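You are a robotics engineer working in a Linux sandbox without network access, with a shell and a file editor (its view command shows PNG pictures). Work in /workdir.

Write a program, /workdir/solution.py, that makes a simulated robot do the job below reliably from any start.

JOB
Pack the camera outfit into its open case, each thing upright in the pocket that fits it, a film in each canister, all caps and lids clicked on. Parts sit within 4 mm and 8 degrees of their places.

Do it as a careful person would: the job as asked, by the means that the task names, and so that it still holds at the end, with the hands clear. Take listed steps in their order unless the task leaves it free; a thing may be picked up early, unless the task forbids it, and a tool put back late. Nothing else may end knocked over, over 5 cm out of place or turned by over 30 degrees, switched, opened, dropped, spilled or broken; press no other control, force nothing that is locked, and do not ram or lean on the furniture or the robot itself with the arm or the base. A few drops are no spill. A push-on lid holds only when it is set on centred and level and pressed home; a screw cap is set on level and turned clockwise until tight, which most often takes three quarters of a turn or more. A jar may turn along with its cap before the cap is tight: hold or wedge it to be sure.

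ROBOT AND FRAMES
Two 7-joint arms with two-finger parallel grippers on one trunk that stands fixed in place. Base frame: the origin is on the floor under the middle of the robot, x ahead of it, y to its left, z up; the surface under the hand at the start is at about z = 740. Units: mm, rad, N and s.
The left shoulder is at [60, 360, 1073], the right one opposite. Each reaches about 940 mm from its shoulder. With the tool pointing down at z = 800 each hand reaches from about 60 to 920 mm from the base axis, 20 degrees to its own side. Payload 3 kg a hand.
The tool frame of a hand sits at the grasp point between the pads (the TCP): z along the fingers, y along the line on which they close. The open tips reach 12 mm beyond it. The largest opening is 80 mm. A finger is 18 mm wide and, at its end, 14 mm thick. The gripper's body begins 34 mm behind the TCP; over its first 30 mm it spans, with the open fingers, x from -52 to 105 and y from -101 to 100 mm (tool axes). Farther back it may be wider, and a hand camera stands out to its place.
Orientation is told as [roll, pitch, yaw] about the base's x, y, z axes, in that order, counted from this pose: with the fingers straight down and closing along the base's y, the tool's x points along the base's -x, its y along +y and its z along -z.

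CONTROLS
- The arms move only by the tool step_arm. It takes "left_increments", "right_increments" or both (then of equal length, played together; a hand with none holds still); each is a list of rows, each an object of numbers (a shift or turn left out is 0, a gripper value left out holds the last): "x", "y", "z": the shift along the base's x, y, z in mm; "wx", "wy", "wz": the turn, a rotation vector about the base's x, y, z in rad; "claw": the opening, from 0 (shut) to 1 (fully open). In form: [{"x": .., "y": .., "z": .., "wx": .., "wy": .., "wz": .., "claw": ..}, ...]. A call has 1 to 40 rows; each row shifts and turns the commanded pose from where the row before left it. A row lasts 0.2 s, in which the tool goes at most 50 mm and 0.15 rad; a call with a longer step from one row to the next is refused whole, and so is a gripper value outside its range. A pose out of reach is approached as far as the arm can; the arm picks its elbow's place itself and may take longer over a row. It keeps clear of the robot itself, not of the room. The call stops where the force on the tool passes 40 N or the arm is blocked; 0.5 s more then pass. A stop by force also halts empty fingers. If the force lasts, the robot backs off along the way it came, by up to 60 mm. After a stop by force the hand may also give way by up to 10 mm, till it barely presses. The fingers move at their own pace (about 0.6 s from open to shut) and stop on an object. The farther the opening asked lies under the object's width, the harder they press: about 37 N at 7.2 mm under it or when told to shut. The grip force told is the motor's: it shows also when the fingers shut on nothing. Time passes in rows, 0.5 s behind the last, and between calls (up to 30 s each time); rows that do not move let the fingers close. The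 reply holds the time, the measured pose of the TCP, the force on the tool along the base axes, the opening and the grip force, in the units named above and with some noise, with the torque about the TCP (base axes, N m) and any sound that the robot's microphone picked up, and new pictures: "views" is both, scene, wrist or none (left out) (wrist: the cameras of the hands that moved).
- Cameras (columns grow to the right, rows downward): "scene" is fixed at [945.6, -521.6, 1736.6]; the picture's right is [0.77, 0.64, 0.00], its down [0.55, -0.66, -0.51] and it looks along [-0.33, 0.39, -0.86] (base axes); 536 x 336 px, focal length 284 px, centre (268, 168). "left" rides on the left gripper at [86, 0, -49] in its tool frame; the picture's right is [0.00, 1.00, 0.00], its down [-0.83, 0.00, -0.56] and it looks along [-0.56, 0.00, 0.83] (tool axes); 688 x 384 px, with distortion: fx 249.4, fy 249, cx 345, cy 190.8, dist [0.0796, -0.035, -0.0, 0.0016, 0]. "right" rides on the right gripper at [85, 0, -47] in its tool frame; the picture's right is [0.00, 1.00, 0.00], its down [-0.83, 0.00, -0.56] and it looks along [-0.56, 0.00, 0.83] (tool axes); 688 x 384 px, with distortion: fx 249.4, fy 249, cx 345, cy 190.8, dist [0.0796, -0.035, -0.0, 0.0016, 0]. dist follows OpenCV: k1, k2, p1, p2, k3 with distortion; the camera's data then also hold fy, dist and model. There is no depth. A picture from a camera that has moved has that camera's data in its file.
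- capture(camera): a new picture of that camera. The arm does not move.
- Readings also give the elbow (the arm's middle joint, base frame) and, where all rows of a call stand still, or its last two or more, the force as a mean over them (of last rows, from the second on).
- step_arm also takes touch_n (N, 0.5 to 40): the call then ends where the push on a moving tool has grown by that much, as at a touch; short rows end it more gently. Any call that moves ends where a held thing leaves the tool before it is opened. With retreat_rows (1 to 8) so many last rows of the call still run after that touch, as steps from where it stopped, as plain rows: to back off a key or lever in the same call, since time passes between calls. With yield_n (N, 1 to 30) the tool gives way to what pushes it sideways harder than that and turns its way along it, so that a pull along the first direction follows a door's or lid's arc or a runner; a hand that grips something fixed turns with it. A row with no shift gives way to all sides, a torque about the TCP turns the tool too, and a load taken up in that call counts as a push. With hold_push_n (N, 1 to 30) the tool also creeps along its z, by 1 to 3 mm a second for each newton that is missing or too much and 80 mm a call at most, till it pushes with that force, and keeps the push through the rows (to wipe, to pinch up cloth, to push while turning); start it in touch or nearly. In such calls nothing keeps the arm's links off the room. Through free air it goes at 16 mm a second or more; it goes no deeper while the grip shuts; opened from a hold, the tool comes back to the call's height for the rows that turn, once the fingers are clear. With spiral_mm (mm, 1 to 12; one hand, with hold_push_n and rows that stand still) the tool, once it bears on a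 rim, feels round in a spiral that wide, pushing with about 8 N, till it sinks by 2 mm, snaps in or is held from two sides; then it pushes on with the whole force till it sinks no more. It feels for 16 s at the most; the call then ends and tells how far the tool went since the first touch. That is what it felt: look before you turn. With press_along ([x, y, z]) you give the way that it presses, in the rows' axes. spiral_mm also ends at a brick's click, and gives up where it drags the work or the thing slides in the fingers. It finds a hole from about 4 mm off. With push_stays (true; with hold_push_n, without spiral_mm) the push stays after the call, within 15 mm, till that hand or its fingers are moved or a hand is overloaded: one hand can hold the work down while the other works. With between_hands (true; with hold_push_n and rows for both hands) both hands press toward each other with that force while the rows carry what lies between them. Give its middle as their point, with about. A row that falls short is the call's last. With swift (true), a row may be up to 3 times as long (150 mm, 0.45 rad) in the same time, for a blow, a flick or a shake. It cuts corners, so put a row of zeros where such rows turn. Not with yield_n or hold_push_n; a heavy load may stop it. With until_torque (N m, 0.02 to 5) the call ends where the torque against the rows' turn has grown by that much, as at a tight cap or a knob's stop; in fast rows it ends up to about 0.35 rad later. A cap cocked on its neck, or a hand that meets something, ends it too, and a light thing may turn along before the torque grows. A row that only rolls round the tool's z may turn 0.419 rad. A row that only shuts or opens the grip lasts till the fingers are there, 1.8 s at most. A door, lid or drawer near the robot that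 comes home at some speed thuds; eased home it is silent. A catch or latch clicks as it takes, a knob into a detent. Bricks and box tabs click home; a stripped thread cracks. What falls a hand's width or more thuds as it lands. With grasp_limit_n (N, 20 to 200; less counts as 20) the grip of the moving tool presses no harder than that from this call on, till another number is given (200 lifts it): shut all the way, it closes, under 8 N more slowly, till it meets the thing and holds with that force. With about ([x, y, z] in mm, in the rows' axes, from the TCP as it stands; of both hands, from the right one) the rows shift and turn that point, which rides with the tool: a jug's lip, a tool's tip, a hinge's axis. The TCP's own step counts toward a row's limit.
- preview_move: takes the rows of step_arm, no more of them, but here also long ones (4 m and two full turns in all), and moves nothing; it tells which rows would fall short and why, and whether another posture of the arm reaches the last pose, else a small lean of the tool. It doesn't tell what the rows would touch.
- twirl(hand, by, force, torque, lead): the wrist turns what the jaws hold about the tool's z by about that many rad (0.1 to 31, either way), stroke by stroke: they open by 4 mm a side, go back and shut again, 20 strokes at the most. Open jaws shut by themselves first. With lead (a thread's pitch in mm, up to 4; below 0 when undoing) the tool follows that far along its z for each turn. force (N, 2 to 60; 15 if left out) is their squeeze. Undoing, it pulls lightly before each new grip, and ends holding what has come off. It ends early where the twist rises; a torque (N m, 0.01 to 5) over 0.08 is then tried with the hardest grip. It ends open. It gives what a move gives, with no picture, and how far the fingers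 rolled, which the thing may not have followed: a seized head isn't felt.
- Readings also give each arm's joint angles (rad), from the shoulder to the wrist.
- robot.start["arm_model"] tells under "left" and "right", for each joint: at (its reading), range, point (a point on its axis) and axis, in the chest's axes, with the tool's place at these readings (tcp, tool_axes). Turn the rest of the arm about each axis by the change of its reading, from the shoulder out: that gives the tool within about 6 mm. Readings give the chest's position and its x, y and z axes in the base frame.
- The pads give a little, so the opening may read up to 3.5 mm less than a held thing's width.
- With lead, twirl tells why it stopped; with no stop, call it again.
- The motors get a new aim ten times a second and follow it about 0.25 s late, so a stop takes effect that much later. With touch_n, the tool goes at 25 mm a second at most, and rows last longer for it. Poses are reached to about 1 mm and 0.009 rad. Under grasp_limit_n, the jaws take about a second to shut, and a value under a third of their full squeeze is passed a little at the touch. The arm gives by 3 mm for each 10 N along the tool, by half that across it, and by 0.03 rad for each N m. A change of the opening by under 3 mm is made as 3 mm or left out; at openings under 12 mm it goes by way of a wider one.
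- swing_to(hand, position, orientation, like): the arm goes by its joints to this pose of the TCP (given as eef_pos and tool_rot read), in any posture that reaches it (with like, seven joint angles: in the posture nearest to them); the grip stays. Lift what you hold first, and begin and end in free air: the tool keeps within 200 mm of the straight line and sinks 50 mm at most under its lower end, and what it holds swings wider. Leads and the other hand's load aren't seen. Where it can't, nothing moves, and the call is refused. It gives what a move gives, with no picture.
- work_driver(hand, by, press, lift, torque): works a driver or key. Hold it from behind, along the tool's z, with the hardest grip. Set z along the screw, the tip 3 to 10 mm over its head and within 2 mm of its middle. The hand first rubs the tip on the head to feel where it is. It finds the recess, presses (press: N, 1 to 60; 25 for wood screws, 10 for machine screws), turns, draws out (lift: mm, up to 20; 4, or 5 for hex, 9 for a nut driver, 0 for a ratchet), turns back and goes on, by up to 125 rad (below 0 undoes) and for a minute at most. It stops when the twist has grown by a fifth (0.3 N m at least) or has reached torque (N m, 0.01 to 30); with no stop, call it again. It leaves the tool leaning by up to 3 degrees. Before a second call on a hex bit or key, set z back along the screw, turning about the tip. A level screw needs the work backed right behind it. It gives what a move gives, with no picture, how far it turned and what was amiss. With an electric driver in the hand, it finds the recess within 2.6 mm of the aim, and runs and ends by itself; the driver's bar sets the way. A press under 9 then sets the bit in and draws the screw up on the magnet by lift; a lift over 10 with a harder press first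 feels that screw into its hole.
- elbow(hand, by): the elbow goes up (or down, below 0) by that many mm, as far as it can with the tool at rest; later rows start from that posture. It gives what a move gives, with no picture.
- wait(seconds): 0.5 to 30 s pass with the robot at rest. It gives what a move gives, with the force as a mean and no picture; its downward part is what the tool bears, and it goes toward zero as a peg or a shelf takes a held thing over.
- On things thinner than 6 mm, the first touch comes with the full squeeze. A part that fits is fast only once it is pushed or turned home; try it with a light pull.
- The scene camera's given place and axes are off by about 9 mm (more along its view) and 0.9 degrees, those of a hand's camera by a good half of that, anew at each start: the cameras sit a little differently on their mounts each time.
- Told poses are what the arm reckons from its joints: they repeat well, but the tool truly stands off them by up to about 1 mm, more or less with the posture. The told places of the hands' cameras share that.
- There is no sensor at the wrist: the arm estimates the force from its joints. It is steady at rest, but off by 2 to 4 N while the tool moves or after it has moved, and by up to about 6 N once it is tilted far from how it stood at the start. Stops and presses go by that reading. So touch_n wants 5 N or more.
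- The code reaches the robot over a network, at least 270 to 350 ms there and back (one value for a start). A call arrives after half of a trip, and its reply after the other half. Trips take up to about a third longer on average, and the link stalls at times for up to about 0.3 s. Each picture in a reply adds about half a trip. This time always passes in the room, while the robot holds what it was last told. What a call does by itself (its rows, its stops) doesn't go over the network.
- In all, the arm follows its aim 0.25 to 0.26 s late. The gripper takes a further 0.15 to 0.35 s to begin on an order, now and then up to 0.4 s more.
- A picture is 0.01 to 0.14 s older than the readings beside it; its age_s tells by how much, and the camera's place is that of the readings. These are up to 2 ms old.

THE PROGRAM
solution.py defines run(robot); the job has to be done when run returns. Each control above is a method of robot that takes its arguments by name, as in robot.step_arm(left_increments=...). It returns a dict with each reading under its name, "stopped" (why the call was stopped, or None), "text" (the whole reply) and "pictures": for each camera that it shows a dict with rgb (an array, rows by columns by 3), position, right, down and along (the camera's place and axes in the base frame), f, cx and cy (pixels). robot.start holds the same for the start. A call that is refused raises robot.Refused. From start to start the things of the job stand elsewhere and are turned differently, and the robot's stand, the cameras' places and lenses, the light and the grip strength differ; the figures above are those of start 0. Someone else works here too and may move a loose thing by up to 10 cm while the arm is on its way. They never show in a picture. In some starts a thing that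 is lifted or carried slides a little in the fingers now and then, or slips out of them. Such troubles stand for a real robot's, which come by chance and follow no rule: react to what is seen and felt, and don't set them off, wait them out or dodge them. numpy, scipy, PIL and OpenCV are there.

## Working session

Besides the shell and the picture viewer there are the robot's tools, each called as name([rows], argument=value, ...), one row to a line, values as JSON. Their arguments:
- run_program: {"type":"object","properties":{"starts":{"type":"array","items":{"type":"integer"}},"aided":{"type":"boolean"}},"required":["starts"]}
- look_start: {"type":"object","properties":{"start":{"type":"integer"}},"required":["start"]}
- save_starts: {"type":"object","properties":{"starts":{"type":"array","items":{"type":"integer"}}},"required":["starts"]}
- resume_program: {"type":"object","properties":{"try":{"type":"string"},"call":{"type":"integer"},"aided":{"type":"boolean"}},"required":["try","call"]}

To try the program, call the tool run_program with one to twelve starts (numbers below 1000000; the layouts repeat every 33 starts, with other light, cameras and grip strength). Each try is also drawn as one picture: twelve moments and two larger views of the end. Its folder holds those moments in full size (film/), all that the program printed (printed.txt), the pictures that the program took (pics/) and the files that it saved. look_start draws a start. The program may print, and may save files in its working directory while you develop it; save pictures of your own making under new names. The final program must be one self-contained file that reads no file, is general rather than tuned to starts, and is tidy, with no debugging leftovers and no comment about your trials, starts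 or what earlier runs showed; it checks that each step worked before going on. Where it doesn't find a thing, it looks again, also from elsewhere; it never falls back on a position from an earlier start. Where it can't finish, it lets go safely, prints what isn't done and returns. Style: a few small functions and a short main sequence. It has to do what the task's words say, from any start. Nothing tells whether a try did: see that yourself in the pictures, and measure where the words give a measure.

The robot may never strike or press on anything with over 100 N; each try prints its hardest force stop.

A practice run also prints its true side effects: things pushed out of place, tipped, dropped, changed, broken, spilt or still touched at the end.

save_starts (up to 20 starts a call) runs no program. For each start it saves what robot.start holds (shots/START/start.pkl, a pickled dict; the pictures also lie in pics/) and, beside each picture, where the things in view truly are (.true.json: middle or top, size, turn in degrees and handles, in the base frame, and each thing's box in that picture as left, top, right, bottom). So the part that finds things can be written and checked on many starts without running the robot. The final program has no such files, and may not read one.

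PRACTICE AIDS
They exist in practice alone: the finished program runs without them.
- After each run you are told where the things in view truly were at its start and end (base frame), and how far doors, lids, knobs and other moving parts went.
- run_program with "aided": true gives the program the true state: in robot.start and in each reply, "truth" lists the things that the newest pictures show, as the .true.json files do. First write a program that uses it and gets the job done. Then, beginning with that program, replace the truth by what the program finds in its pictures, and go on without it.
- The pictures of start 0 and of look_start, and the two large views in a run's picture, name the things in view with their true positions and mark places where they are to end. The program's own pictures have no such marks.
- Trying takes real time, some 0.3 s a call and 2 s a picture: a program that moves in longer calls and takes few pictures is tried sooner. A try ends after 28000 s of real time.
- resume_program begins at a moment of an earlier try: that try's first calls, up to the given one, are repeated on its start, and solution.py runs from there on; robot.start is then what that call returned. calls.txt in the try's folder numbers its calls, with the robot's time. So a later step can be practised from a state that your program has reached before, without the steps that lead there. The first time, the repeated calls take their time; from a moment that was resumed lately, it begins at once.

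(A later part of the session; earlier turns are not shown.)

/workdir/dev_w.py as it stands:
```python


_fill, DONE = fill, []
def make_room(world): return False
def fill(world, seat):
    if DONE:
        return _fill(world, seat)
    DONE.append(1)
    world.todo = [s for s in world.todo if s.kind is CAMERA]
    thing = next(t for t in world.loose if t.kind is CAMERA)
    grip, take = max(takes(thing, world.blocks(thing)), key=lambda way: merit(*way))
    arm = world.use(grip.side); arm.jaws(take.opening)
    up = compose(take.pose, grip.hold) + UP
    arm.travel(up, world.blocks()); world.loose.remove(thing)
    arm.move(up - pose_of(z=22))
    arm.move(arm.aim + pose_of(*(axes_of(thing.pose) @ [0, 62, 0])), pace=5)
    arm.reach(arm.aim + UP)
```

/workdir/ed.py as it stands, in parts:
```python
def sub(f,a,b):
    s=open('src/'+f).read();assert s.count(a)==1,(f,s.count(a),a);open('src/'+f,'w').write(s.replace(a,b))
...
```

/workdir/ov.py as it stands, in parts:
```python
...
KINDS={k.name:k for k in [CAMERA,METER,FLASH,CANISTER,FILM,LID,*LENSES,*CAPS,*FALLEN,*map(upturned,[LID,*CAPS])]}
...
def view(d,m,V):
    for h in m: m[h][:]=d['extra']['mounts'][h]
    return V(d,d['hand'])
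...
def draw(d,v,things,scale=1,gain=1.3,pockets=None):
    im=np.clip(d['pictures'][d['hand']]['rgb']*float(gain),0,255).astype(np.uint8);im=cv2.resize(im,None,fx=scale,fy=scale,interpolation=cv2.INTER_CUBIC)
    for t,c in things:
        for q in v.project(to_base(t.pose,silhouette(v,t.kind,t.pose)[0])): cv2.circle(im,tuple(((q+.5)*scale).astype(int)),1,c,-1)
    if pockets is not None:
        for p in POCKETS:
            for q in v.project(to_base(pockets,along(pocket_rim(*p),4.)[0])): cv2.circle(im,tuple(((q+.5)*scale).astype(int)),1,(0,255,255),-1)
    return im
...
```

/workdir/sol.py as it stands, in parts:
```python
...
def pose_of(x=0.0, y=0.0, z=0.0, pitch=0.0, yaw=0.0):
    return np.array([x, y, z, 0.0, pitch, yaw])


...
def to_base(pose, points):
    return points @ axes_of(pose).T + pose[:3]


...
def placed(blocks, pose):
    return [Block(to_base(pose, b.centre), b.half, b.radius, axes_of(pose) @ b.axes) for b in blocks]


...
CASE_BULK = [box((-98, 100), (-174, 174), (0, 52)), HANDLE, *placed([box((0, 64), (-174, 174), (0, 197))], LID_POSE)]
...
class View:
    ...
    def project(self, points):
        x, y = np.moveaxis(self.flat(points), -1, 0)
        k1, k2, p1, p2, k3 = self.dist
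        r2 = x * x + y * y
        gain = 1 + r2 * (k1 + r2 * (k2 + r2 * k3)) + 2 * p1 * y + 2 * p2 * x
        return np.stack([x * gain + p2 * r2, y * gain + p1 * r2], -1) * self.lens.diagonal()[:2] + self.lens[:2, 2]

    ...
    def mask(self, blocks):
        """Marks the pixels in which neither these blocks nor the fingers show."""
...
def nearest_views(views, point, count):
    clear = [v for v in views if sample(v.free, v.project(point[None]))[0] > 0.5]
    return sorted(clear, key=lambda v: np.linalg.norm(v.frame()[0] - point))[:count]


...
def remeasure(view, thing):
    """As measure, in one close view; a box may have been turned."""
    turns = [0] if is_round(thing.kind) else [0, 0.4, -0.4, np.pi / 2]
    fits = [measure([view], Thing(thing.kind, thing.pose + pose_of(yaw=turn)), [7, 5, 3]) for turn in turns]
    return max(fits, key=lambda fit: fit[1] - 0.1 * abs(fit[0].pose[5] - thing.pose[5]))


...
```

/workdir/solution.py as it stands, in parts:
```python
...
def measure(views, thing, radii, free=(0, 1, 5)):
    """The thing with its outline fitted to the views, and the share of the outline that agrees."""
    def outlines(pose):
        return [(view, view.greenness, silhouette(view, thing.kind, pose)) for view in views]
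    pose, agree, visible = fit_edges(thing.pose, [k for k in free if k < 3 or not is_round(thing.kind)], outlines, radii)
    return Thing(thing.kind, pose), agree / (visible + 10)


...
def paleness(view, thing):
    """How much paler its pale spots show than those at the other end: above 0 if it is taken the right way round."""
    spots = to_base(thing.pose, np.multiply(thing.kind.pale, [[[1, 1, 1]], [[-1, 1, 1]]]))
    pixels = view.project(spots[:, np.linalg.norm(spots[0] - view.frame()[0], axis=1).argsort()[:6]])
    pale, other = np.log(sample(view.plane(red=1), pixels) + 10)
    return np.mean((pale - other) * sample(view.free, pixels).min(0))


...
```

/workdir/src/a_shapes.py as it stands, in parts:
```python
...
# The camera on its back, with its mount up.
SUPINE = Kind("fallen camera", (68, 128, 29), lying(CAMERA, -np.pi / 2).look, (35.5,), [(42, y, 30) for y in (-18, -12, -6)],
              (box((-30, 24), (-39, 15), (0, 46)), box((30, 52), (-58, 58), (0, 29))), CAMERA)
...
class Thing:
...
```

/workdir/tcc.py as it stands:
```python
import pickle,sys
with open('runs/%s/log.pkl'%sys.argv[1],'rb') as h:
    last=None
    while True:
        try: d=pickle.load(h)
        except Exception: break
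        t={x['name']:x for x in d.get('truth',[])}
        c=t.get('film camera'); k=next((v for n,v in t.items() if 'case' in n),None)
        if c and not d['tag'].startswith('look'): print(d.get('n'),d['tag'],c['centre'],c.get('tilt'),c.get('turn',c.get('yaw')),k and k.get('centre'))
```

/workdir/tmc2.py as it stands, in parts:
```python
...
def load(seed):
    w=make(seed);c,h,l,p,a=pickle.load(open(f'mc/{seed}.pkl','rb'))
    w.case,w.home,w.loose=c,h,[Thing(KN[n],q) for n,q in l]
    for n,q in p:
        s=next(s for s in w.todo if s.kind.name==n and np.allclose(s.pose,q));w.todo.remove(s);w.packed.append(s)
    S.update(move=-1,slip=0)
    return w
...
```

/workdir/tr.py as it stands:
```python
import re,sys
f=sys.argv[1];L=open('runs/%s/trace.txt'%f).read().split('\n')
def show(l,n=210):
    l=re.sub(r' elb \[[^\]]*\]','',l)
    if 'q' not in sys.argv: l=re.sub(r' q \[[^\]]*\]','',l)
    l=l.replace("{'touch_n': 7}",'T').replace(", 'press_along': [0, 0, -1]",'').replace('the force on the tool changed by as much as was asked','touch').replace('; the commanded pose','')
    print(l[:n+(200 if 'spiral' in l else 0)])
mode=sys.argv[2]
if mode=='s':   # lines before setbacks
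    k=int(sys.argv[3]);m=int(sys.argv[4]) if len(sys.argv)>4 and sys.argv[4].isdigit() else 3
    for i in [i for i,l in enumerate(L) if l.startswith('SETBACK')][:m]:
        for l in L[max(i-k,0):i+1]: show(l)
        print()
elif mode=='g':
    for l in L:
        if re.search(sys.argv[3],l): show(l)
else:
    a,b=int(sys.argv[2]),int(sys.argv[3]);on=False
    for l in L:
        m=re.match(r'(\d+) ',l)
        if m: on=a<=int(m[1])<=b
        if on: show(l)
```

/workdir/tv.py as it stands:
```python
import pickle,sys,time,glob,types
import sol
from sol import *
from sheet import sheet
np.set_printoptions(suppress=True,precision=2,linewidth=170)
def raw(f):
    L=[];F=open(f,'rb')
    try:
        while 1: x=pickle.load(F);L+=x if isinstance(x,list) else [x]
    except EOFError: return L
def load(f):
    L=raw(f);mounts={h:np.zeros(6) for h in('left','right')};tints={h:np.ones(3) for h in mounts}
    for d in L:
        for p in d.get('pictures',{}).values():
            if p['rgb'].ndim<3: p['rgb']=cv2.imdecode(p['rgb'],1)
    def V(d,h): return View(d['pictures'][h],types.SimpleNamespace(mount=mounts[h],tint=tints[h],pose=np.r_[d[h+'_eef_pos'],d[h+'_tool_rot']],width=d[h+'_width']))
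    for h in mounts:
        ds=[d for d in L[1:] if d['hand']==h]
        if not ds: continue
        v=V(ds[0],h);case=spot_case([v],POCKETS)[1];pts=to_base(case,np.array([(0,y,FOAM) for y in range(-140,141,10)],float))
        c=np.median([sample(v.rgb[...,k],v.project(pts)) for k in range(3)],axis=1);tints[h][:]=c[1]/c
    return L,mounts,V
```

run_program(starts=[239,241,244], aided=true)

```text
start 239: the program ran to its end; ended at 988 s after 479 calls; force stops 0; side effects: none; picture: runs/043_start239/film.png
truly, at the start (base frame, mm): film camera middle [778.0, 515.0, 783.0], turned -98.0 degrees; light meter middle [403.0, 406.0, 776.0], turned 165.0 degrees; flash unit middle [532.0, 328.0, 781.0], turned 145.0 degrees; short lens middle [596.0, 516.0, 762.0], turned -102.0 degrees; medium lens middle [609.0, 412.0, 770.0], turned -30.0 degrees; long lens middle [779.0, 385.0, 784.0], turned 28.0 degrees; film canister middle [647.0, -275.0, 766.0], turned -20.0 degrees; film roll middle [587.0, -260.0, 763.0], turned -54.0 degrees; film canister middle [666.0, -454.0, 766.0], turned -59.0 degrees; film roll middle [420.0, -14.0, 763.0], turned -171.0 degrees; film canister middle [766.0, -288.0, 766.0], turned 43.0 degrees; film roll middle [844.0, -326.0, 763.0], turned 73.0 degrees; small lens cap middle [461.0, -177.0, 746.0], turned -89.0 degrees; medium lens cap middle [758.0, -186.0, 746.0], turned -109.0 degrees; large lens cap middle [473.0, -80.0, 746.0], turned -14.0 degrees; canister lid middle [566.0, -372.0, 745.0], turned -38.0 degrees
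truly, at the end (base frame, mm): film camera middle [837.0, 506.0, 763.0], turned -98.0 degrees; flash unit middle [532.0, 328.0, 781.0], turned 145.0 degrees; short lens middle [596.0, 516.0, 762.0], turned -102.0 degrees; medium lens middle [609.0, 412.0, 770.0], turned -30.0 degrees; long lens middle [779.0, 385.0, 784.0], turned 28.0 degrees; film canister middle [647.0, -275.0, 766.0], turned -20.0 degrees; film roll middle [587.0, -260.0, 763.0], turned -54.0 degrees; film canister middle [666.0, -454.0, 766.0], turned -59.0 degrees; film roll middle [420.0, -14.0, 763.0], turned -171.0 degrees; film canister middle [766.0, -288.0, 766.0], turned 43.0 degrees; film roll middle [844.0, -326.0, 763.0], turned 73.0 degrees; small lens cap middle [461.0, -177.0, 746.0], turned -89.0 degrees; medium lens cap middle [758.0, -186.0, 746.0], turned -109.0 degrees; large lens cap middle [473.0, -80.0, 746.0], turned -14.0 degrees; canister lid middle [566.0, -372.0, 745.0], turned -38.0 degrees; canister lid middle [853.0, -168.0, 745.0], turned 169.0 degrees
setback: the hand met something on its way to the fallen camera
setback: the hand met something on its way to the fallen camera
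setback: the hand met something on its way to the fallen camera
setback: the hand met something on its way to the fallen camera
setback: the hand met something on its way to the fallen camera
setback: the hand met something on its way to the fallen camera
setback: the hand met something on its way to the fallen camera
setback: the hand met something on its way to the fallen camera
not packed: camera

start 241: the program ran to its end; ended at 931 s after 479 calls; force stops 4, the hardest at 65 N; side effects: none; picture: runs/043_start241/film.png
truly, at the start (base frame, mm): film camera middle [425.0, 287.0, 783.0], turned -125.0 degrees; light meter middle [414.0, 421.0, 776.0], turned 53.0 degrees; flash unit middle [854.0, 345.0, 781.0], turned 48.0 degrees; short lens middle [589.0, 468.0, 762.0], turned 164.0 degrees; medium lens middle [565.0, 327.0, 770.0], turned -35.0 degrees; long lens middle [683.0, 362.0, 784.0], turned 34.0 degrees; film canister middle [717.0, -196.0, 766.0], turned 27.0 degrees; film roll middle [735.0, -260.0, 763.0], turned -94.0 degrees; film canister middle [864.0, -144.0, 766.0], turned 27.0 degrees; film roll middle [850.0, -68.0, 763.0], turned -82.0 degrees; film canister middle [618.0, -446.0, 766.0], turned 3.0 degrees; film roll middle [522.0, -347.0, 763.0], turned -93.0 degrees; small lens cap middle [587.0, -142.0, 746.0], turned -145.0 degrees; medium lens cap middle [479.0, -94.0, 746.0], turned 102.0 degrees; large lens cap middle [366.0, -184.0, 746.0], turned -47.0 degrees; canister lid middle [602.0, -266.0, 745.0], turned 45.0 degrees
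truly, at the end (base frame, mm): film camera middle [472.0, 253.0, 763.0], turned -124.0 degrees; light meter middle [414.0, 421.0, 776.0], turned 53.0 degrees; flash unit middle [854.0, 345.0, 781.0], turned 48.0 degrees; short lens middle [589.0, 468.0, 762.0], turned 164.0 degrees; medium lens middle [565.0, 327.0, 770.0], turned -35.0 degrees; long lens middle [683.0, 362.0, 784.0], turned 34.0 degrees; film canister middle [717.0, -196.0, 766.0], turned 27.0 degrees; film roll middle [735.0, -260.0, 763.0], turned -94.0 degrees; film canister middle [864.0, -144.0, 766.0], turned 27.0 degrees; film roll middle [850.0, -68.0, 763.0], turned -82.0 degrees; film canister middle [618.0, -446.0, 766.0], turned 3.0 degrees; film roll middle [522.0, -347.0, 763.0], turned -93.0 degrees; small lens cap middle [587.0, -142.0, 746.0], turned -145.0 degrees; medium lens cap middle [479.0, -94.0, 746.0], turned 102.0 degrees; large lens cap middle [366.0, -184.0, 746.0], turned -47.0 degrees; canister lid middle [602.0, -266.0, 745.0], turned 45.0 degrees
setback: the hand met something on its way to the fallen camera
setback: the hand met something on its way to the fallen camera
setback: the hand met something on its way to the fallen camera
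setback: the hand met something on its way to the fallen camera
setback: the hand met something on its way to the fallen camera
setback: the hand met something on its way to the fallen camera
setback: the hand met something on its way to the fallen camera
setback: the hand met something on its way to the fallen camera
not packed: camera

start 244: the program ran to its end; ended at 973 s after 475 calls; force stops 0; side effects: none; picture: runs/043_start244/film.png
truly, at the start (base frame, mm): film camera middle [600.0, 354.0, 783.0], turned -104.0 degrees; light meter middle [855.0, 447.0, 776.0], turned -47.0 degrees; flash unit middle [831.0, 525.0, 781.0], turned 40.0 degrees; short lens middle [413.0, 102.0, 762.0], turned -125.0 degrees; medium lens middle [630.0, 517.0, 770.0], turned -11.0 degrees; long lens middle [834.0, 289.0, 784.0], turned 66.0 degrees; film canister middle [401.0, -160.0, 766.0], turned 144.0 degrees; film roll middle [811.0, -175.0, 763.0], turned -161.0 degrees; film canister middle [735.0, -382.0, 766.0], turned 54.0 degrees; film roll middle [882.0, -80.0, 763.0], turned 7.0 degrees; film canister middle [740.0, -248.0, 766.0], turned -164.0 degrees; film roll middle [805.0, -411.0, 763.0], turned 11.0 degrees; small lens cap middle [520.0, -246.0, 746.0], turned 35.0 degrees; medium lens cap middle [646.0, -255.0, 746.0], turned -146.0 degrees; large lens cap middle [655.0, -152.0, 746.0], turned 124.0 degrees; canister lid middle [622.0, -378.0, 745.0], turned -109.0 degrees
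truly, at the end (base frame, mm): film camera middle [674.0, 340.0, 763.0], turned -101.0 degrees; light meter middle [855.0, 447.0, 776.0], turned -47.0 degrees; flash unit middle [831.0, 525.0, 781.0], turned 40.0 degrees; short lens middle [413.0, 102.0, 762.0], turned -125.0 degrees; medium lens middle [630.0, 517.0, 770.0], turned -11.0 degrees; long lens middle [834.0, 289.0, 784.0], turned 66.0 degrees; film canister middle [401.0, -160.0, 766.0], turned 144.0 degrees; film roll middle [811.0, -175.0, 763.0], turned -161.0 degrees; film canister middle [735.0, -382.0, 766.0], turned 54.0 degrees; film roll middle [882.0, -80.0, 763.0], turned 7.0 degrees; film canister middle [740.0, -248.0, 766.0], turned -164.0 degrees; film roll middle [805.0, -411.0, 763.0], turned 11.0 degrees; small lens cap middle [520.0, -246.0, 746.0], turned 35.0 degrees; medium lens cap middle [646.0, -255.0, 746.0], turned -146.0 degrees; large lens cap middle [655.0, -152.0, 746.0], turned 124.0 degrees; canister lid middle [622.0, -378.0, 745.0], turned -109.0 degrees
setback: the hand met something on its way to the fallen camera
setback: the hand met something on its way to the fallen camera
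setback: the hand met something on its way to the fallen camera
setback: the hand met something on its way to the fallen camera
setback: the hand met something on its way to the fallen camera
setback: the hand met something on its way to the fallen camera
setback: the hand met something on its way to the fallen camera
setback: the hand met something on its way to the fallen camera
not packed: camera
```

```bash
cd /workdir && for s in 239 241 244; do echo == $s; python3 tr.py 043_start$s g '^(RIGHT|ASIDE|PACK|seen|held|stands|SETBACK)' | cut -c1-110 | head -16; python3 tcc.py 043_start$s | head -8; done
```

```text
== 239
RIGHT fallen camera [831.06 507.04 740.     0.     0.     3.01]
seen [-0.249 -0.015  0.     0.     0.    -0.   ] 0.55
SETBACK the hand met something on its way to the fallen camera
RIGHT fallen camera [830.64 507.1  740.     0.     0.     3.01]
seen [ 0.956 -0.437  0.     0.     0.    -0.008] 0.55
SETBACK the hand met something on its way to the fallen camera
RIGHT fallen camera [831.29 507.08 740.     0.     0.     3.02]
seen [ 0.386  0.032  0.     0.     0.    -0.009] 0.49
SETBACK the hand met something on its way to the fallen camera
RIGHT fallen camera [831.55 507.22 740.     0.     0.     3.01]
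seen [ 0.203 -0.383  0.     0.     0.    -0.006] 0.51
SETBACK the hand met something on its way to the fallen camera
RIGHT fallen camera [831.55 507.48 740.     0.     0.     3.02]
seen [ 0.308 -0.667  0.     0.     0.    -0.01 ] 0.45
SETBACK the hand met something on its way to the fallen camera
RIGHT fallen camera [831.65 507.02 740.     0.     0.     3.01]
None start [778.0, 515.0, 783.0] 0 -98.0 None
124 hover:fallen camera [836.0, 507.0, 763.0] 90 -98.0 None
173 hover:fallen camera [836.0, 507.0, 763.0] 90 -98.0 None
222 hover:fallen camera [836.0, 507.0, 763.0] 90 -98.0 None
274 hover:fallen camera [836.0, 507.0, 763.0] 90 -98.0 None
323 hover:fallen camera [836.0, 507.0, 763.0] 90 -98.0 None
373 hover:fallen camera [836.0, 507.0, 763.0] 90 -98.0 None
424 hover:fallen camera [836.0, 506.0, 763.0] 90 -98.0 None
== 241
ASIDE fallen camera [469. 256.] [444. 252.] left 0.0 6.0
seen [-1.563  1.099  0.     0.     0.     0.067] 0.57
SETBACK the hand met something on its way to the fallen camera
ASIDE fallen camera [467. 257.] [444. 252.] left 0.0 6.0
seen [ 0.125 -0.702  0.     0.     0.     0.014] 0.56
SETBACK the hand met something on its way to the fallen camera
ASIDE fallen camera [467. 257.] [444. 252.] left 0.0 6.0
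seen [ 1.353 -0.626  0.     0.     0.     0.013] 0.6
SETBACK the hand met something on its way to the fallen camera
ASIDE fallen camera [469. 255.] [444. 252.] left 0.0 6.0
seen [-1.21   1.113  0.     0.     0.     0.057] 0.56
SETBACK the hand met something on its way to the fallen camera
ASIDE fallen camera [469. 255.] [444. 252.] left 0.0 6.0
seen [-2.049  1.414  0.     0.     0.     0.024] 0.57
SETBACK the hand met something on its way to the fallen camera
ASIDE fallen camera [467. 255.] [444. 252.] left 0.0 6.0
None start [425.0, 287.0, 783.0] 0 -125.0 None
120 hover:fallen camera [472.0, 254.0, 763.0] 90 -124.0 None
171 hover:fallen camera [472.0, 254.0, 763.0] 90 -124.0 None
221 hover:fallen camera [472.0, 254.0, 763.0] 90 -124.0 None
274 hover:fallen camera [472.0, 254.0, 763.0] 90 -124.0 None
325 hover:fallen camera [472.0, 254.0, 763.0] 90 -124.0 None
375 hover:fallen camera [472.0, 253.0, 763.0] 90 -124.0 None
426 hover:fallen camera [472.0, 253.0, 763.0] 90 -124.0 None
== 244
RIGHT fallen camera [664.47 340.98 740.     0.     0.     2.94]
seen [ 0.809 -0.737  0.     0.     0.    -0.011] 0.5
SETBACK the hand met something on its way to the fallen camera
RIGHT fallen camera [664.31 341.02 740.     0.     0.     2.94]
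seen [ 1.285 -1.078  0.     0.     0.     0.004] 0.51
SETBACK the hand met something on its way to the fallen camera
RIGHT fallen camera [664.52 340.92 740.     0.     0.     2.95]
seen [ 2.42  -0.909  0.     0.     0.    -0.   ] 0.52
SETBACK the hand met something on its way to the fallen camera
RIGHT fallen camera [665.44 340.64 740.     0.     0.     2.95]
seen [-0.023 -0.595  0.     0.     0.    -0.009] 0.43
SETBACK the hand met something on its way to the fallen camera
RIGHT fallen camera [664.42 341.08 740.     0.     0.     2.94]
seen [ 0.343 -0.882  0.     0.     0.    -0.004] 0.43
SETBACK the hand met something on its way to the fallen camera
RIGHT fallen camera [664.51 340.84 740.     0.     0.     2.94]
None start [600.0, 354.0, 783.0] 0 -104.0 None
123 hover:fallen camera [673.0, 340.0, 763.0] 90 -102.0 None
173 hover:fallen camera [673.0, 340.0, 763.0] 90 -102.0 None
222 hover:fallen camera [673.0, 340.0, 763.0] 90 -101.0 None
271 hover:fallen camera [673.0, 340.0, 763.0] 90 -101.0 None
321 hover:fallen camera [673.0, 340.0, 763.0] 90 -101.0 None
371 hover:fallen camera [673.0, 340.0, 763.0] 90 -101.0 None
420 hover:fallen camera [673.0, 340.0, 763.0] 90 -101.0 None
```

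```bash
cd /workdir && cat src/b_vision.py | sed -n 1,75p; cat ov.py | head -30; python3 tr.py 043_start241 g 'passed its limit' | cut -c1-200; python3 tr.py 043_start241 119 126 | cut -c1-160
```

```text
# ---------------------------------------------------------------- pictures


def fingers(opening):
    """Both fingers in the frame of the hand's pose, whose z points back to the wrist and whose -x to the camera."""
    steps = [(9, 0, 14, -12, 7), (10, 5, 20, 7, 17), (11, 11, 27, 17, 36)]
    return [box((-x, x), (side * (opening / 2 + near), side * (opening / 2 + far)), (low, high))
            for side in (-1, 1) for x, near, far, low, high in steps]


class View:
    """A picture of an arm's camera. The arm's mount corrects the camera's told place, and its tint the colour cast."""

    def __init__(self, picture, arm):
        self.told = np.array(picture["position"], float), np.array([picture[k] for k in ("right", "down", "along")]).T
        self.rgb, self.mount, self.tint, self.tool, self.opening = picture["rgb"], arm.mount, arm.tint, arm.pose, arm.width
        self.lens = np.array([[picture["f"], 0, picture["cx"] - 0.5], [0, picture["fy"], picture["cy"] - 0.5], [0, 0, 1]])
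        self.dist = np.array(picture["dist"], float)
        self.free = np.ones(self.rgb.shape[:2], np.uint8)

    def plane(self, red=0.0, green=0.0, blue=0.0):
        return cv2.GaussianBlur(self.rgb @ np.float32(self.tint * [red, green, blue]), (0, 0), 0.7)

    @cached_property
    def blue(self):
        return self.plane(blue=1)

    @cached_property
    def greenness(self):
        return self.plane(green=1) - np.maximum(self.plane(red=1), self.plane(blue=1))

    @cached_property
    def solid(self):
        """0 on the green mat, 1 on all else."""
        return np.clip(1.6 - 16 * self.greenness / (self.plane(green=1) + 15), 0, 1)

    def frame(self):
        origin, axes = self.told
        return origin + axes @ self.mount[:3], axes @ Rotation.from_rotvec(self.mount[3:] / 100).as_matrix()

    def flat(self, points):
        """Undistorted picture coordinates; what is far out of view is kept from folding back into it."""
        origin, axes = self.frame()
        local = (points - origin) @ axes
        return local[..., :2] / np.maximum(local[..., 2:], np.linalg.norm(local[..., :2], axis=-1, keepdims=True) / 1.7)

    def project(self, points):
        x, y = np.moveaxis(self.flat(points), -1, 0)
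        k1, k2, p1, p2, k3 = self.dist
        r2 = x * x + y * y
        gain = 1 + r2 * (k1 + r2 * (k2 + r2 * k3)) + 2 * p1 * y + 2 * p2 * x
        return np.stack([x * gain + p2 * r2, y * gain + p1 * r2], -1) * self.lens.diagonal()[:2] + self.lens[:2, 2]

    def colour(self, points):
        return np.median([sample(self.rgb[..., k], self.project(points)) for k in range(3)], axis=1)

    def mask(self, blocks):
        """Marks the pixels in which neither these blocks nor the fingers show."""
        origin, axes = self.frame()
        height, width = self.free.shape
        pixels = np.mgrid[:width:2, :height:2].T.reshape(-1, 1, 2) + 0.5
        rays = np.c_[cv2.undistortPoints(pixels, self.lens, self.dist)[:, 0], np.ones(len(pixels))] @ axes.T
        hit = np.zeros(len(rays), bool)
        for b in blocks + placed(fingers(self.opening), self.tool):
            start, way = (origin - b.centre) @ b.axes, rays @ b.axes + 1e-9
            middle, span = -start / way, (b.half + 2) / np.abs(way)
            hit |= (middle - span).max(1).clip(0) < (middle + span).min(1)
        self.free = np.uint8(~hit).reshape(height // 2, -1).repeat(2, 0).repeat(2, 1)
        self.free[:4] = self.free[-4:] = self.free[:, :4] = self.free[:, -4:] = 0
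        return self


def sample(image, pixels, order=1):
    return ndimage.map_coordinates(image, [pixels[..., 1], pixels[..., 0]], np.float32, order, prefilter=False)

from tv import *
KINDS={k.name:k for k in [CAMERA,METER,FLASH,CANISTER,FILM,LID,*LENSES,*CAPS,*FALLEN,*map(upturned,[LID,*CAPS])]}
NAMES={'camera':'film camera','canister':'film canister','film':'film roll'}
def view(d,m,V):
    for h in m: m[h][:]=d['extra']['mounts'][h]
    return V(d,d['hand'])
def true_of(d,name,near=None):
    name=name.replace('fallen ','').replace('upturned ','')
    T=[t for t in d.get('truth',[]) if t['name']==NAMES.get(name,name)]
    if not T: return None
    t=min(T,key=lambda t:np.linalg.norm(np.array(t['centre'])-d[d['hand']+'_eef_pos']))
    p=pose_of(*t['centre'][:2],t['centre'][2]-t['size'][2]/2,yaw=np.radians(t['yaw']))
    if name=='camera': p[:3]=to_base(p,np.array([0,6.,0]))
    return p,t.get('tilt')
def draw(d,v,things,scale=1,gain=1.3,pockets=None):
    im=np.clip(d['pictures'][d['hand']]['rgb']*float(gain),0,255).astype(np.uint8);im=cv2.resize(im,None,fx=scale,fy=scale,interpolation=cv2.INTER_CUBIC)
    for t,c in things:
        for q in v.project(to_base(t.pose,silhouette(v,t.kind,t.pose)[0])): cv2.circle(im,tuple(((q+.5)*scale).astype(int)),1,c,-1)
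    if pockets is not None:
        for p in POCKETS:
            for q in v.project(to_base(pockets,along(pocket_rim(*p),4.)[0])): cv2.circle(im,tuple(((q+.5)*scale).astype(int)),1,(0,255,255),-1)
    return im
if __name__=='__main__':
    out=[];lab=[]
    for a in sys.argv[1:]:
        f,ids=a.split(':');L,m,V=load('runs/%s/log.pkl'%f)
        for i in map(int,ids.split(',')):
            d=L[i];v=view(d,m,V);e=d['extra'];th=[]
            if d['hand'] in e['holds']: n,h=e['holds'][d['hand']];th=[(Thing(KINDS[n],compose(v.tool,inverse(h))),(255,0,0))]
            elif e['thing'] and e['thing'][1][2]>700: n=e['thing'][0];th=[(Thing(KINDS[n],e['thing'][1]),(255,0,0))]
173 353.8 l 10 T  [476.5, 262.6, 798.2] [-0.002, -0.004, -0.6] F [-2.3, 0.1, 3.1] w 69.8 stopped in row 9 (left hand): the force on the tool passed its limit at 65 N (the readings are from after the  
223 445.5 l 10 T  [477.6, 263.4, 798.6] [0.002, -0.002, -0.599] F [0.0, -0.2, -0.9] w 69.8 stopped in row 9 (left hand): the force on the tool passed its limit at 40 N (the readings are from after the
378 737.8 l 1  claw [476.8, 263.6, 798.2] [-0.001, 0.0, -0.6] F [-0.4, 0.2, -0.4] w 79.2 stopped in row 1 (left hand): the force on the tool passed its limit at 40 N (the readings are from after the  
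428 834.0 r 10 T  [475.9, 265.7, 800.2] [0.003, -0.447, -0.6] F [1.1, -0.2, 0.2] w 69.8 stopped in row 9 (right hand): the force on the tool passed its limit at 40 N (the readings are from after the 
119 248.3 l 9   [479.4, 263.0, 828.0] [0.003, 0.003, -0.665] F [-2.5, 0.6, -1.0] w 69.8  
120 capture left log 50 hover:fallen camera
seen [-1.563  1.099  0.     0.     0.     0.067] 0.57
121 250.6 l 1   [476.9, 263.4, 827.4] [0.0, -0.002, -0.597] F [0.3, 0.9, -0.6] w 69.8  
122 253.3 l 10 T  [477.6, 263.9, 798.5] [-0.002, -0.002, -0.597] F [-0.9, -0.1, -0.7] w 69.8 stopped in row 10 (left hand): touch now l 
SETBACK the hand met something on its way to the fallen camera
123 254.5 l 1  claw [477.6, 263.8, 798.4] [-0.002, -0.002, -0.597] F [0.1, -0.5, -1.0] w 78.8  
124 255.9 l 3   [476.6, 265.0, 827.7] [-0.002, -0.002, -0.597] F [-0.6, -0.8, -2.3] w 78.8  
125 257.1 l 1   [476.3, 264.5, 867.2] [0.002, 0.002, -0.595] F [-1.5, 0.0, -2.5] w 78.8  
126 259.7 l 5   [469.9, 150.8, 1024.2] [0.002, 0.204, -0.002] F [-1.0, -0.2, -0.8] w 78.8  
```

```bash
cd /workdir && cat > tsup.py <<'EOF'
from ov import *
out=[]
for f in ('043_start239','043_start241','043_start244'):
    L,m,V=load('runs/%s/log.pkl'%f)
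    i=next(k for k,d in enumerate(L) if d['tag']=='hover:fallen camera')
    pose=L[i]['extra']['thing'][1]+pose_of(yaw=np.pi)
    views=[view(d,m,V).mask(placed(CASE_BULK,L[i]['extra']['case'])) for d in L[i-9:i]]
    near=nearest_views(views,pose[:3]+[0,0,6],6)
    row=[]
    for v in near[:5]+[view(L[i],m,V)]:
        g=np.moveaxis(np.mgrid[-70:70:1.,-85:85:1.,33.5:34],0,-1)[:,:,0]
        p=v.project(to_base(pose,g)).astype(np.float32)
        im=np.clip(cv2.remap(v.rgb,p[...,0],p[...,1],cv2.INTER_LINEAR)*1.3,0,255).astype(np.uint8)
        for x in (-40,-30,-20,20,30,40): im[70+x,:8]=(255,255,0)
        row.append(im)
    row+=[row[0]*0]*(6-len(row))
    out.append(np.hstack(row))
cv2.imwrite('view/a.png',cv2.resize(np.vstack(out),None,fx=1.3,fy=1.3)[...,::-1])
EOF
python3 tsup.py
```

```text
(no output)
```

View /workdir/view/a.png

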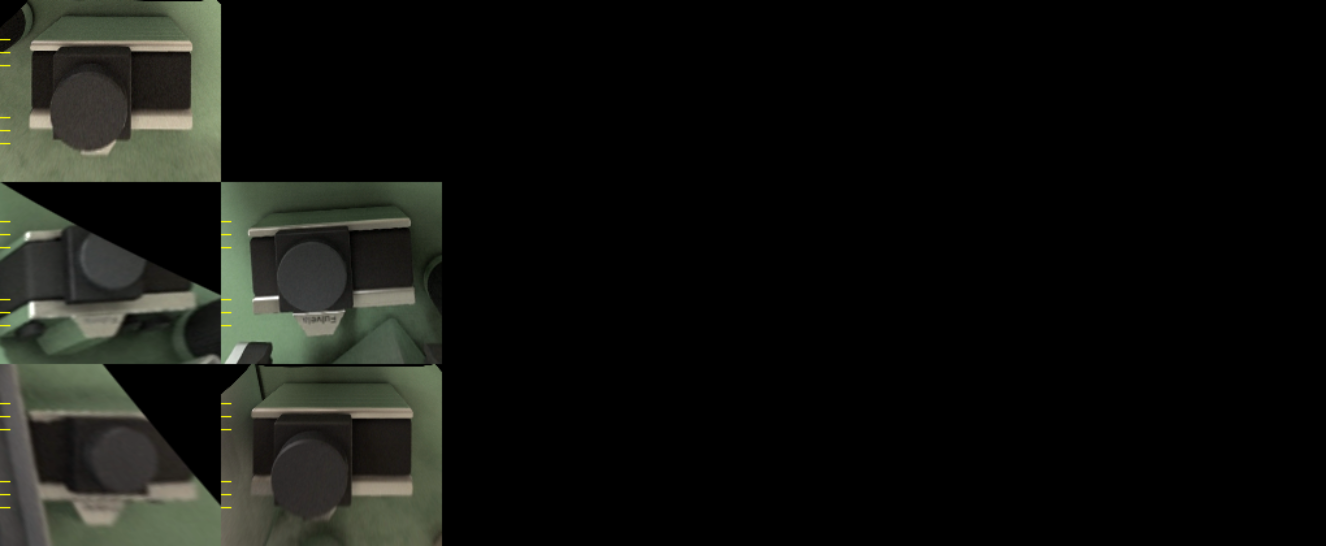

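```bash
cd /workdir && python3 - <<'EOF'
from ed import *
sub('a_shapes.py','(35.5,), [(42, y, 30) for y in (-18, -12, -6)],','(36,), [(23.5, y, 33) for y in (-57, -50, 50, 57)],')
EOF
sh dev.sh; cat dev_w.py >> solution.py
cat > tsup.py <<'EOF'
from ov import *
for f in ('043_start239','043_start241','043_start244'):
    L,m,V=load('runs/%s/log.pkl'%f)
    for i in [k for k,d in enumerate(L) if d['tag']=='hover:fallen camera'][:3]:
        pose=L[i]['extra']['thing'][1]+pose_of(yaw=np.pi)
        views=[view(d,m,V).mask(placed(CASE_BULK,L[i]['extra']['case'])) for d in L[i-18:i]]
        print(f,[round(float(paleness(v,Thing(SUPINE,pose))),2) for v in nearest_views(views,pose[:3]+[0,0,6],6)], round(measure(nearest_views(views,pose[:3]+[0,0,6],6),Thing(SUPINE,pose),[4,4,4])[1],2))
EOF
python3 tsup.py
```

```text
043_start239 [1.39, 1.23, 1.41, 0.46, 1.2, 1.31] 0.4
043_start239 [1.11, 1.26, 1.19, 0.47, 1.08, 1.33] 0.41
043_start239 [1.15, 1.3, 1.22, 0.47, 0.55, 1.32] 0.41
043_start241 [1.16, 0.98, 1.04, 0.5, 0.71] 0.27
043_start241 [1.24, 1.39, 1.21, 0.46, 0.0] 0.5
043_start241 [1.12, 1.35, 1.24, 0.47] 0.45
043_start244 [0.99, 1.19, 0.97, 0.52, 0.57, 0.73] 0.44
043_start244 [1.07, 1.16, 0.81, 0.56, 0.49, 0.7] 0.42
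043_start244 [1.1, 1.19, 0.81, 0.55, 0.54, 0.73] 0.47
```

run_program(starts=[239,241,244], aided=true)

```text
start 239: the program ran to its end; ended at 546 s after 259 calls; force stops 0; side effects: none; picture: runs/044_start239/film.png
truly, at the start (base frame, mm): film camera middle [778.0, 515.0, 783.0], turned -98.0 degrees; light meter middle [403.0, 406.0, 776.0], turned 165.0 degrees; flash unit middle [532.0, 328.0, 781.0], turned 145.0 degrees; short lens middle [596.0, 516.0, 762.0], turned -102.0 degrees; medium lens middle [609.0, 412.0, 770.0], turned -30.0 degrees; long lens middle [779.0, 385.0, 784.0], turned 28.0 degrees; film canister middle [647.0, -275.0, 766.0], turned -20.0 degrees; film roll middle [587.0, -260.0, 763.0], turned -54.0 degrees; film canister middle [666.0, -454.0, 766.0], turned -59.0 degrees; film roll middle [420.0, -14.0, 763.0], turned -171.0 degrees; film canister middle [766.0, -288.0, 766.0], turned 43.0 degrees; film roll middle [844.0, -326.0, 763.0], turned 73.0 degrees; small lens cap middle [461.0, -177.0, 746.0], turned -89.0 degrees; medium lens cap middle [758.0, -186.0, 746.0], turned -109.0 degrees; large lens cap middle [473.0, -80.0, 746.0], turned -14.0 degrees; canister lid middle [566.0, -372.0, 745.0], turned -38.0 degrees
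truly, at the end (base frame, mm): film camera middle [702.0, 173.0, 795.0], turned -90.0 degrees; light meter middle [403.0, 406.0, 776.0], turned 165.0 degrees; flash unit middle [532.0, 328.0, 781.0], turned 145.0 degrees; short lens middle [596.0, 516.0, 762.0], turned -102.0 degrees; medium lens middle [609.0, 412.0, 770.0], turned -30.0 degrees; long lens middle [732.0, 348.0, 784.0], turned 17.0 degrees; film canister middle [647.0, -275.0, 766.0], turned -20.0 degrees; film roll middle [587.0, -260.0, 763.0], turned -54.0 degrees; film canister middle [666.0, -454.0, 766.0], turned -59.0 degrees; film roll middle [420.0, -14.0, 763.0], turned -171.0 degrees; film canister middle [766.0, -288.0, 766.0], turned 43.0 degrees; film roll middle [844.0, -326.0, 763.0], turned 73.0 degrees; small lens cap middle [461.0, -177.0, 746.0], turned -89.0 degrees; medium lens cap middle [758.0, -186.0, 746.0], turned -109.0 degrees; large lens cap middle [473.0, -80.0, 746.0], turned -14.0 degrees; canister lid middle [566.0, -372.0, 745.0], turned -38.0 degrees
setback: the fallen camera is not where it was
setback: the fallen camera does not stand where it was put
all packed

start 241: the program ran to its end; ended at 404 s after 196 calls; force stops 0; side effects: none; picture: runs/044_start241/film.png
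truly, at the start (base frame, mm): film camera middle [425.0, 287.0, 783.0], turned -125.0 degrees; light meter middle [414.0, 421.0, 776.0], turned 53.0 degrees; flash unit middle [854.0, 345.0, 781.0], turned 48.0 degrees; short lens middle [589.0, 468.0, 762.0], turned 164.0 degrees; medium lens middle [565.0, 327.0, 770.0], turned -35.0 degrees; long lens middle [683.0, 362.0, 784.0], turned 34.0 degrees; film canister middle [717.0, -196.0, 766.0], turned 27.0 degrees; film roll middle [735.0, -260.0, 763.0], turned -94.0 degrees; film canister middle [864.0, -144.0, 766.0], turned 27.0 degrees; film roll middle [850.0, -68.0, 763.0], turned -82.0 degrees; film canister middle [618.0, -446.0, 766.0], turned 3.0 degrees; film roll middle [522.0, -347.0, 763.0], turned -93.0 degrees; small lens cap middle [587.0, -142.0, 746.0], turned -145.0 degrees; medium lens cap middle [479.0, -94.0, 746.0], turned 102.0 degrees; large lens cap middle [366.0, -184.0, 746.0], turned -47.0 degrees; canister lid middle [602.0, -266.0, 745.0], turned 45.0 degrees
truly, at the end (base frame, mm): film camera middle [701.0, 173.0, 795.0], turned -90.0 degrees; light meter middle [414.0, 421.0, 776.0], turned 53.0 degrees; flash unit middle [854.0, 345.0, 781.0], turned 48.0 degrees; short lens middle [589.0, 468.0, 762.0], turned 164.0 degrees; medium lens middle [565.0, 327.0, 770.0], turned -35.0 degrees; long lens middle [683.0, 362.0, 784.0], turned 34.0 degrees; film canister middle [717.0, -196.0, 766.0], turned 27.0 degrees; film roll middle [735.0, -260.0, 763.0], turned -94.0 degrees; film canister middle [864.0, -144.0, 766.0], turned 27.0 degrees; film roll middle [850.0, -68.0, 763.0], turned -82.0 degrees; film canister middle [618.0, -446.0, 766.0], turned 3.0 degrees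; film roll middle [522.0, -347.0, 763.0], turned -93.0 degrees; small lens cap middle [587.0, -142.0, 746.0], turned -145.0 degrees; medium lens cap middle [479.0, -94.0, 746.0], turned 102.0 degrees; large lens cap middle [366.0, -184.0, 746.0], turned -47.0 degrees; canister lid middle [602.0, -266.0, 745.0], turned 45.0 degrees
setback: the camera is not where it was
all packed

start 244: the program ran to its end; ended at 372 s after 176 calls; force stops 0; side effects: none; picture: runs/044_start244/film.png
truly, at the start (base frame, mm): film camera middle [600.0, 354.0, 783.0], turned -104.0 degrees; light meter middle [855.0, 447.0, 776.0], turned -47.0 degrees; flash unit middle [831.0, 525.0, 781.0], turned 40.0 degrees; short lens middle [413.0, 102.0, 762.0], turned -125.0 degrees; medium lens middle [630.0, 517.0, 770.0], turned -11.0 degrees; long lens middle [834.0, 289.0, 784.0], turned 66.0 degrees; film canister middle [401.0, -160.0, 766.0], turned 144.0 degrees; film roll middle [811.0, -175.0, 763.0], turned -161.0 degrees; film canister middle [735.0, -382.0, 766.0], turned 54.0 degrees; film roll middle [882.0, -80.0, 763.0], turned 7.0 degrees; film canister middle [740.0, -248.0, 766.0], turned -164.0 degrees; film roll middle [805.0, -411.0, 763.0], turned 11.0 degrees; small lens cap middle [520.0, -246.0, 746.0], turned 35.0 degrees; medium lens cap middle [646.0, -255.0, 746.0], turned -146.0 degrees; large lens cap middle [655.0, -152.0, 746.0], turned 124.0 degrees; canister lid middle [622.0, -378.0, 745.0], turned -109.0 degrees
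truly, at the end (base frame, mm): film camera middle [702.0, 174.0, 795.0], turned -90.0 degrees; light meter middle [855.0, 447.0, 776.0], turned -47.0 degrees; flash unit middle [831.0, 525.0, 781.0], turned 40.0 degrees; short lens middle [413.0, 102.0, 762.0], turned -125.0 degrees; medium lens middle [630.0, 517.0, 770.0], turned -11.0 degrees; long lens middle [834.0, 289.0, 784.0], turned 66.0 degrees; film canister middle [401.0, -160.0, 766.0], turned 144.0 degrees; film roll middle [811.0, -175.0, 763.0], turned -161.0 degrees; film canister middle [735.0, -382.0, 766.0], turned 54.0 degrees; film roll middle [882.0, -80.0, 763.0], turned 7.0 degrees; film canister middle [740.0, -248.0, 766.0], turned -164.0 degrees; film roll middle [805.0, -411.0, 763.0], turned 11.0 degrees; small lens cap middle [520.0, -246.0, 746.0], turned 35.0 degrees; medium lens cap middle [646.0, -255.0, 746.0], turned -146.0 degrees; large lens cap middle [655.0, -152.0, 746.0], turned 124.0 degrees; canister lid middle [622.0, -378.0, 745.0], turned -109.0 degrees
setback: the fallen camera is not where it was
all packed
```

```bash
cd /workdir && for s in 239 241 244; do echo == $s; python3 tr.py 044_start$s g '^(RIGHT|ASIDE|PACK|held|stands|SETBACK)' | cut -c1-110 | head -12; python3 tcc.py 044_start$s | head -7; done
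```

```text
== 239
ASIDE long lens [779. 385.] [732. 348.] left 0.0 6.0
held [0.819 0.639 0.    0.    0.    0.   ] 0.8
stands [ 0.733 -0.201  0.     0.     0.     0.   ] 0.59
ASIDE fallen camera [831. 507.] [780. 516.] left 0.0 6.0
SETBACK the fallen camera is not where it was
ASIDE fallen camera [831. 507.] [780. 516.] left 0.0 6.0
held [ 0.631  0.616 -0.001 -0.     0.     0.   ] 0.24
stands [ 1.463 -0.022  0.     0.     0.     0.012] 0.22
SETBACK the fallen camera does not stand where it was put
RIGHT fallen camera [783.58 508.32 740.     0.     0.     1.88]
held [-0.821  0.611  0.001 -0.     0.     0.   ] 0.35
stands [ 0.77   0.431  0.     0.     0.    -0.001] 0.62
None start [778.0, 515.0, 783.0] 0 -98.0 None
123 hover:long lens [835.0, 507.0, 763.0] 90 -98.0 None
128 lifted:long lens [835.0, 507.0, 763.0] 90 -98.0 None
133 set:long lens [835.0, 507.0, 763.0] 90 -98.0 None
137 hover:fallen camera [835.0, 507.0, 763.0] 90 -98.0 None
183 hover:fallen camera [835.0, 507.0, 763.0] 90 -98.0 None
188 lifted:fallen camera [835.0, 506.0, 803.0] 90 -98.0 None
== 241
ASIDE fallen camera [474. 255.] [444. 252.] left 0.0 6.0
held [-0.644  0.458 -0.    -0.     0.     0.   ] 0.13
stands [-0.46  -0.321  0.     0.     0.     0.002] 0.33
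RIGHT fallen camera [443.54 251.68 740.     0.     0.    -0.58]
held [-2.68  -0.067 -0.011 -0.     0.    -0.   ] 0.19
stands [-0.238 -3.314  0.     0.     0.    -0.006] 0.47
PACK camera [420. 273.] left [55.    0.    0.    3.14] 4.0 6.0
SETBACK the camera is not where it was
PACK camera [397. 271.] left [56.21  0.   -0.15  3.14] 2.6 6.0
held [ 0.867 -0.309 -0.003  0.     0.     0.   ] 0.67
None start [425.0, 287.0, 783.0] 0 -125.0 None
122 hover:fallen camera [481.0, 251.0, 763.0] 90 -123.0 None
127 lifted:fallen camera [480.0, 251.0, 803.0] 90 -123.0 None
132 set:fallen camera [452.0, 247.0, 763.0] 90 -123.0 None
135 hover:fallen camera [452.0, 247.0, 763.0] 90 -123.0 None
140 lifted:fallen camera [452.0, 247.0, 803.0] 90 -123.0 None
147 set:camera [418.0, 264.0, 786.0] 9 -9.0 None
== 244
RIGHT fallen camera [657.28 339.78 740.     0.     0.     6.1 ]
SETBACK the fallen camera is not where it was
RIGHT fallen camera [646.11 342.4  740.     0.     0.     6.08]
held [-1.388  0.621  0.001 -0.     0.     0.   ] 0.33
stands [3.222 0.115 0.    0.    0.    0.001] 0.66
PACK camera [591. 348.] left [55.    0.    0.    3.14] 4.0 6.0
held [-0.53  -0.043  0.001  0.    -0.    -0.   ] 0.65
None start [600.0, 354.0, 783.0] 0 -104.0 None
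124 hover:fallen camera [660.0, 340.0, 763.0] 90 -102.0 None
127 hover:fallen camera [660.0, 340.0, 763.0] 90 -102.0 None
132 lifted:fallen camera [660.0, 339.0, 803.0] 90 -102.0 None
139 set:camera [595.0, 354.0, 783.0] 0 144.0 None
145 hover:camera [595.0, 354.0, 783.0] 0 144.0 None
150 lifted:camera [594.0, 354.0, 823.0] 0 144.0 None
```

```bash
cd /workdir && python3 tr.py 044_start241 141 156 | cut -c1-140; python3 tcc.py 044_start241 | sed -n 7,10p; cat > tsup.py <<'EOF'
from ov import *
out=[]
for f in ('044_start239','044_start241'):
    L,m,V=load('runs/%s/log.pkl'%f)
    for d in [d for d in L if d['tag'] in('hover:fallen camera','set:camera')][-3:]:
        v=view(d,m,V).mask(placed(CASE_BULK,d['extra']['case'])); n,p=d['extra']['thing']
        t,s=remeasure(v,Thing(KINDS[n],p)); print(f,d['n'],d['tag'],round(s,2))
        out.append(cv2.resize(draw(d,v,[(t,(255,0,0))]),(460,257),interpolation=cv2.INTER_AREA))
cv2.imwrite('view/a.png',np.vstack([np.hstack(out[:3]),np.hstack(out[3:])])[...,::-1])
EOF
python3 tsup.py
```

```text
141 289.4 l 1 {'hand': 'left', 'by': 200}  [432.6, 244.9, 831.2] [-0.005, -0.452, 2.562] F [-0.3, -0.7, -5.4] w 53.6  
142 296.4 l 31   [519.3, 279.0, 871.6] [0.0, 1.002, -1.726] F [-1.1, -2.4, -7.6] w 53.6  
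143 298.4 l 6   [426.0, 238.5, 811.9] [-0.005, 1.0, -1.728] F [1.2, -1.2, -5.5] w 53.6  
144 301.1 l 18 T  [426.5, 239.1, 782.4] [-0.005, 1.0, -1.728] F [0.5, -3.4, -4.9] w 53.6 stopped in row 10 (left hand): touch now l 
145 302.2 l 1  claw [426.5, 238.5, 783.1] [-0.005, 1.0, -1.726] F [-0.9, -3.9, -1.7] w 69.8  
146 303.6 l 3   [426.8, 239.8, 810.5] [-0.005, 1.0, -1.728] F [-1.2, -3.2, -0.4] w 69.8  
147 capture left log 55 set:camera
stands [-0.238 -3.314  0.     0.     0.    -0.006] 0.47
PACK camera [420. 273.] left [55.    0.    0.    3.14] 4.0 6.0
148 306.1 l 2   [381.7, 239.3, 825.9] [0.0, 1.0, -1.726] F [2.7, -3.7, -0.5] w 69.8  
149 307.4 l 1  claw [381.6, 240.0, 826.2] [0.0, 1.0, -1.728] F [0.2, -3.4, -1.8] w 61.9  
150 311.4 l 14   [519.7, 189.3, 930.0] [0.0, 0.002, 2.982] F [-2.0, 0.1, -2.1] w 61.9  
151 313.0 l 4   [426.8, 265.5, 834.1] [0.0, 0.007, 2.986] F [0.0, -0.3, 0.9] w 61.9  
152 capture left log 56 hover:camera
seen [-5.227 -0.674  0.     0.     0.     0.016] 0.14
SETBACK the camera is not where it was
153 314.5 l 1   [427.3, 265.1, 874.5] [0.0, 0.005, 2.986] F [-0.1, -1.6, -1.5] w 61.9  
154 320.2 l 24   [470.7, 150.5, 1025.6] [-0.002, 0.201, 0.002] F [0.0, -0.3, -1.5] w 61.9  
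155 capture left log 57 look:
156 323.6 l 7   [470.7, 448.8, 1025.6] [-0.002, 0.199, -0.002] F [0.5, -0.3, -1.0] w 61.9  
147 set:camera [418.0, 264.0, 786.0] 9 -9.0 None
152 hover:camera [397.0, 265.0, 783.0] 0 -13.0 None
175 hover:camera [397.0, 265.0, 783.0] 0 -13.0 None
180 lifted:camera [396.0, 265.0, 823.0] 0 -13.0 None
044_start239 183 hover:fallen camera 0.26
044_start239 219 hover:fallen camera 0.51
044_start239 231 set:camera 0.64
044_start241 122 hover:fallen camera 0.31
044_start241 135 hover:fallen camera 0.57
044_start241 147 set:camera 0.5
```

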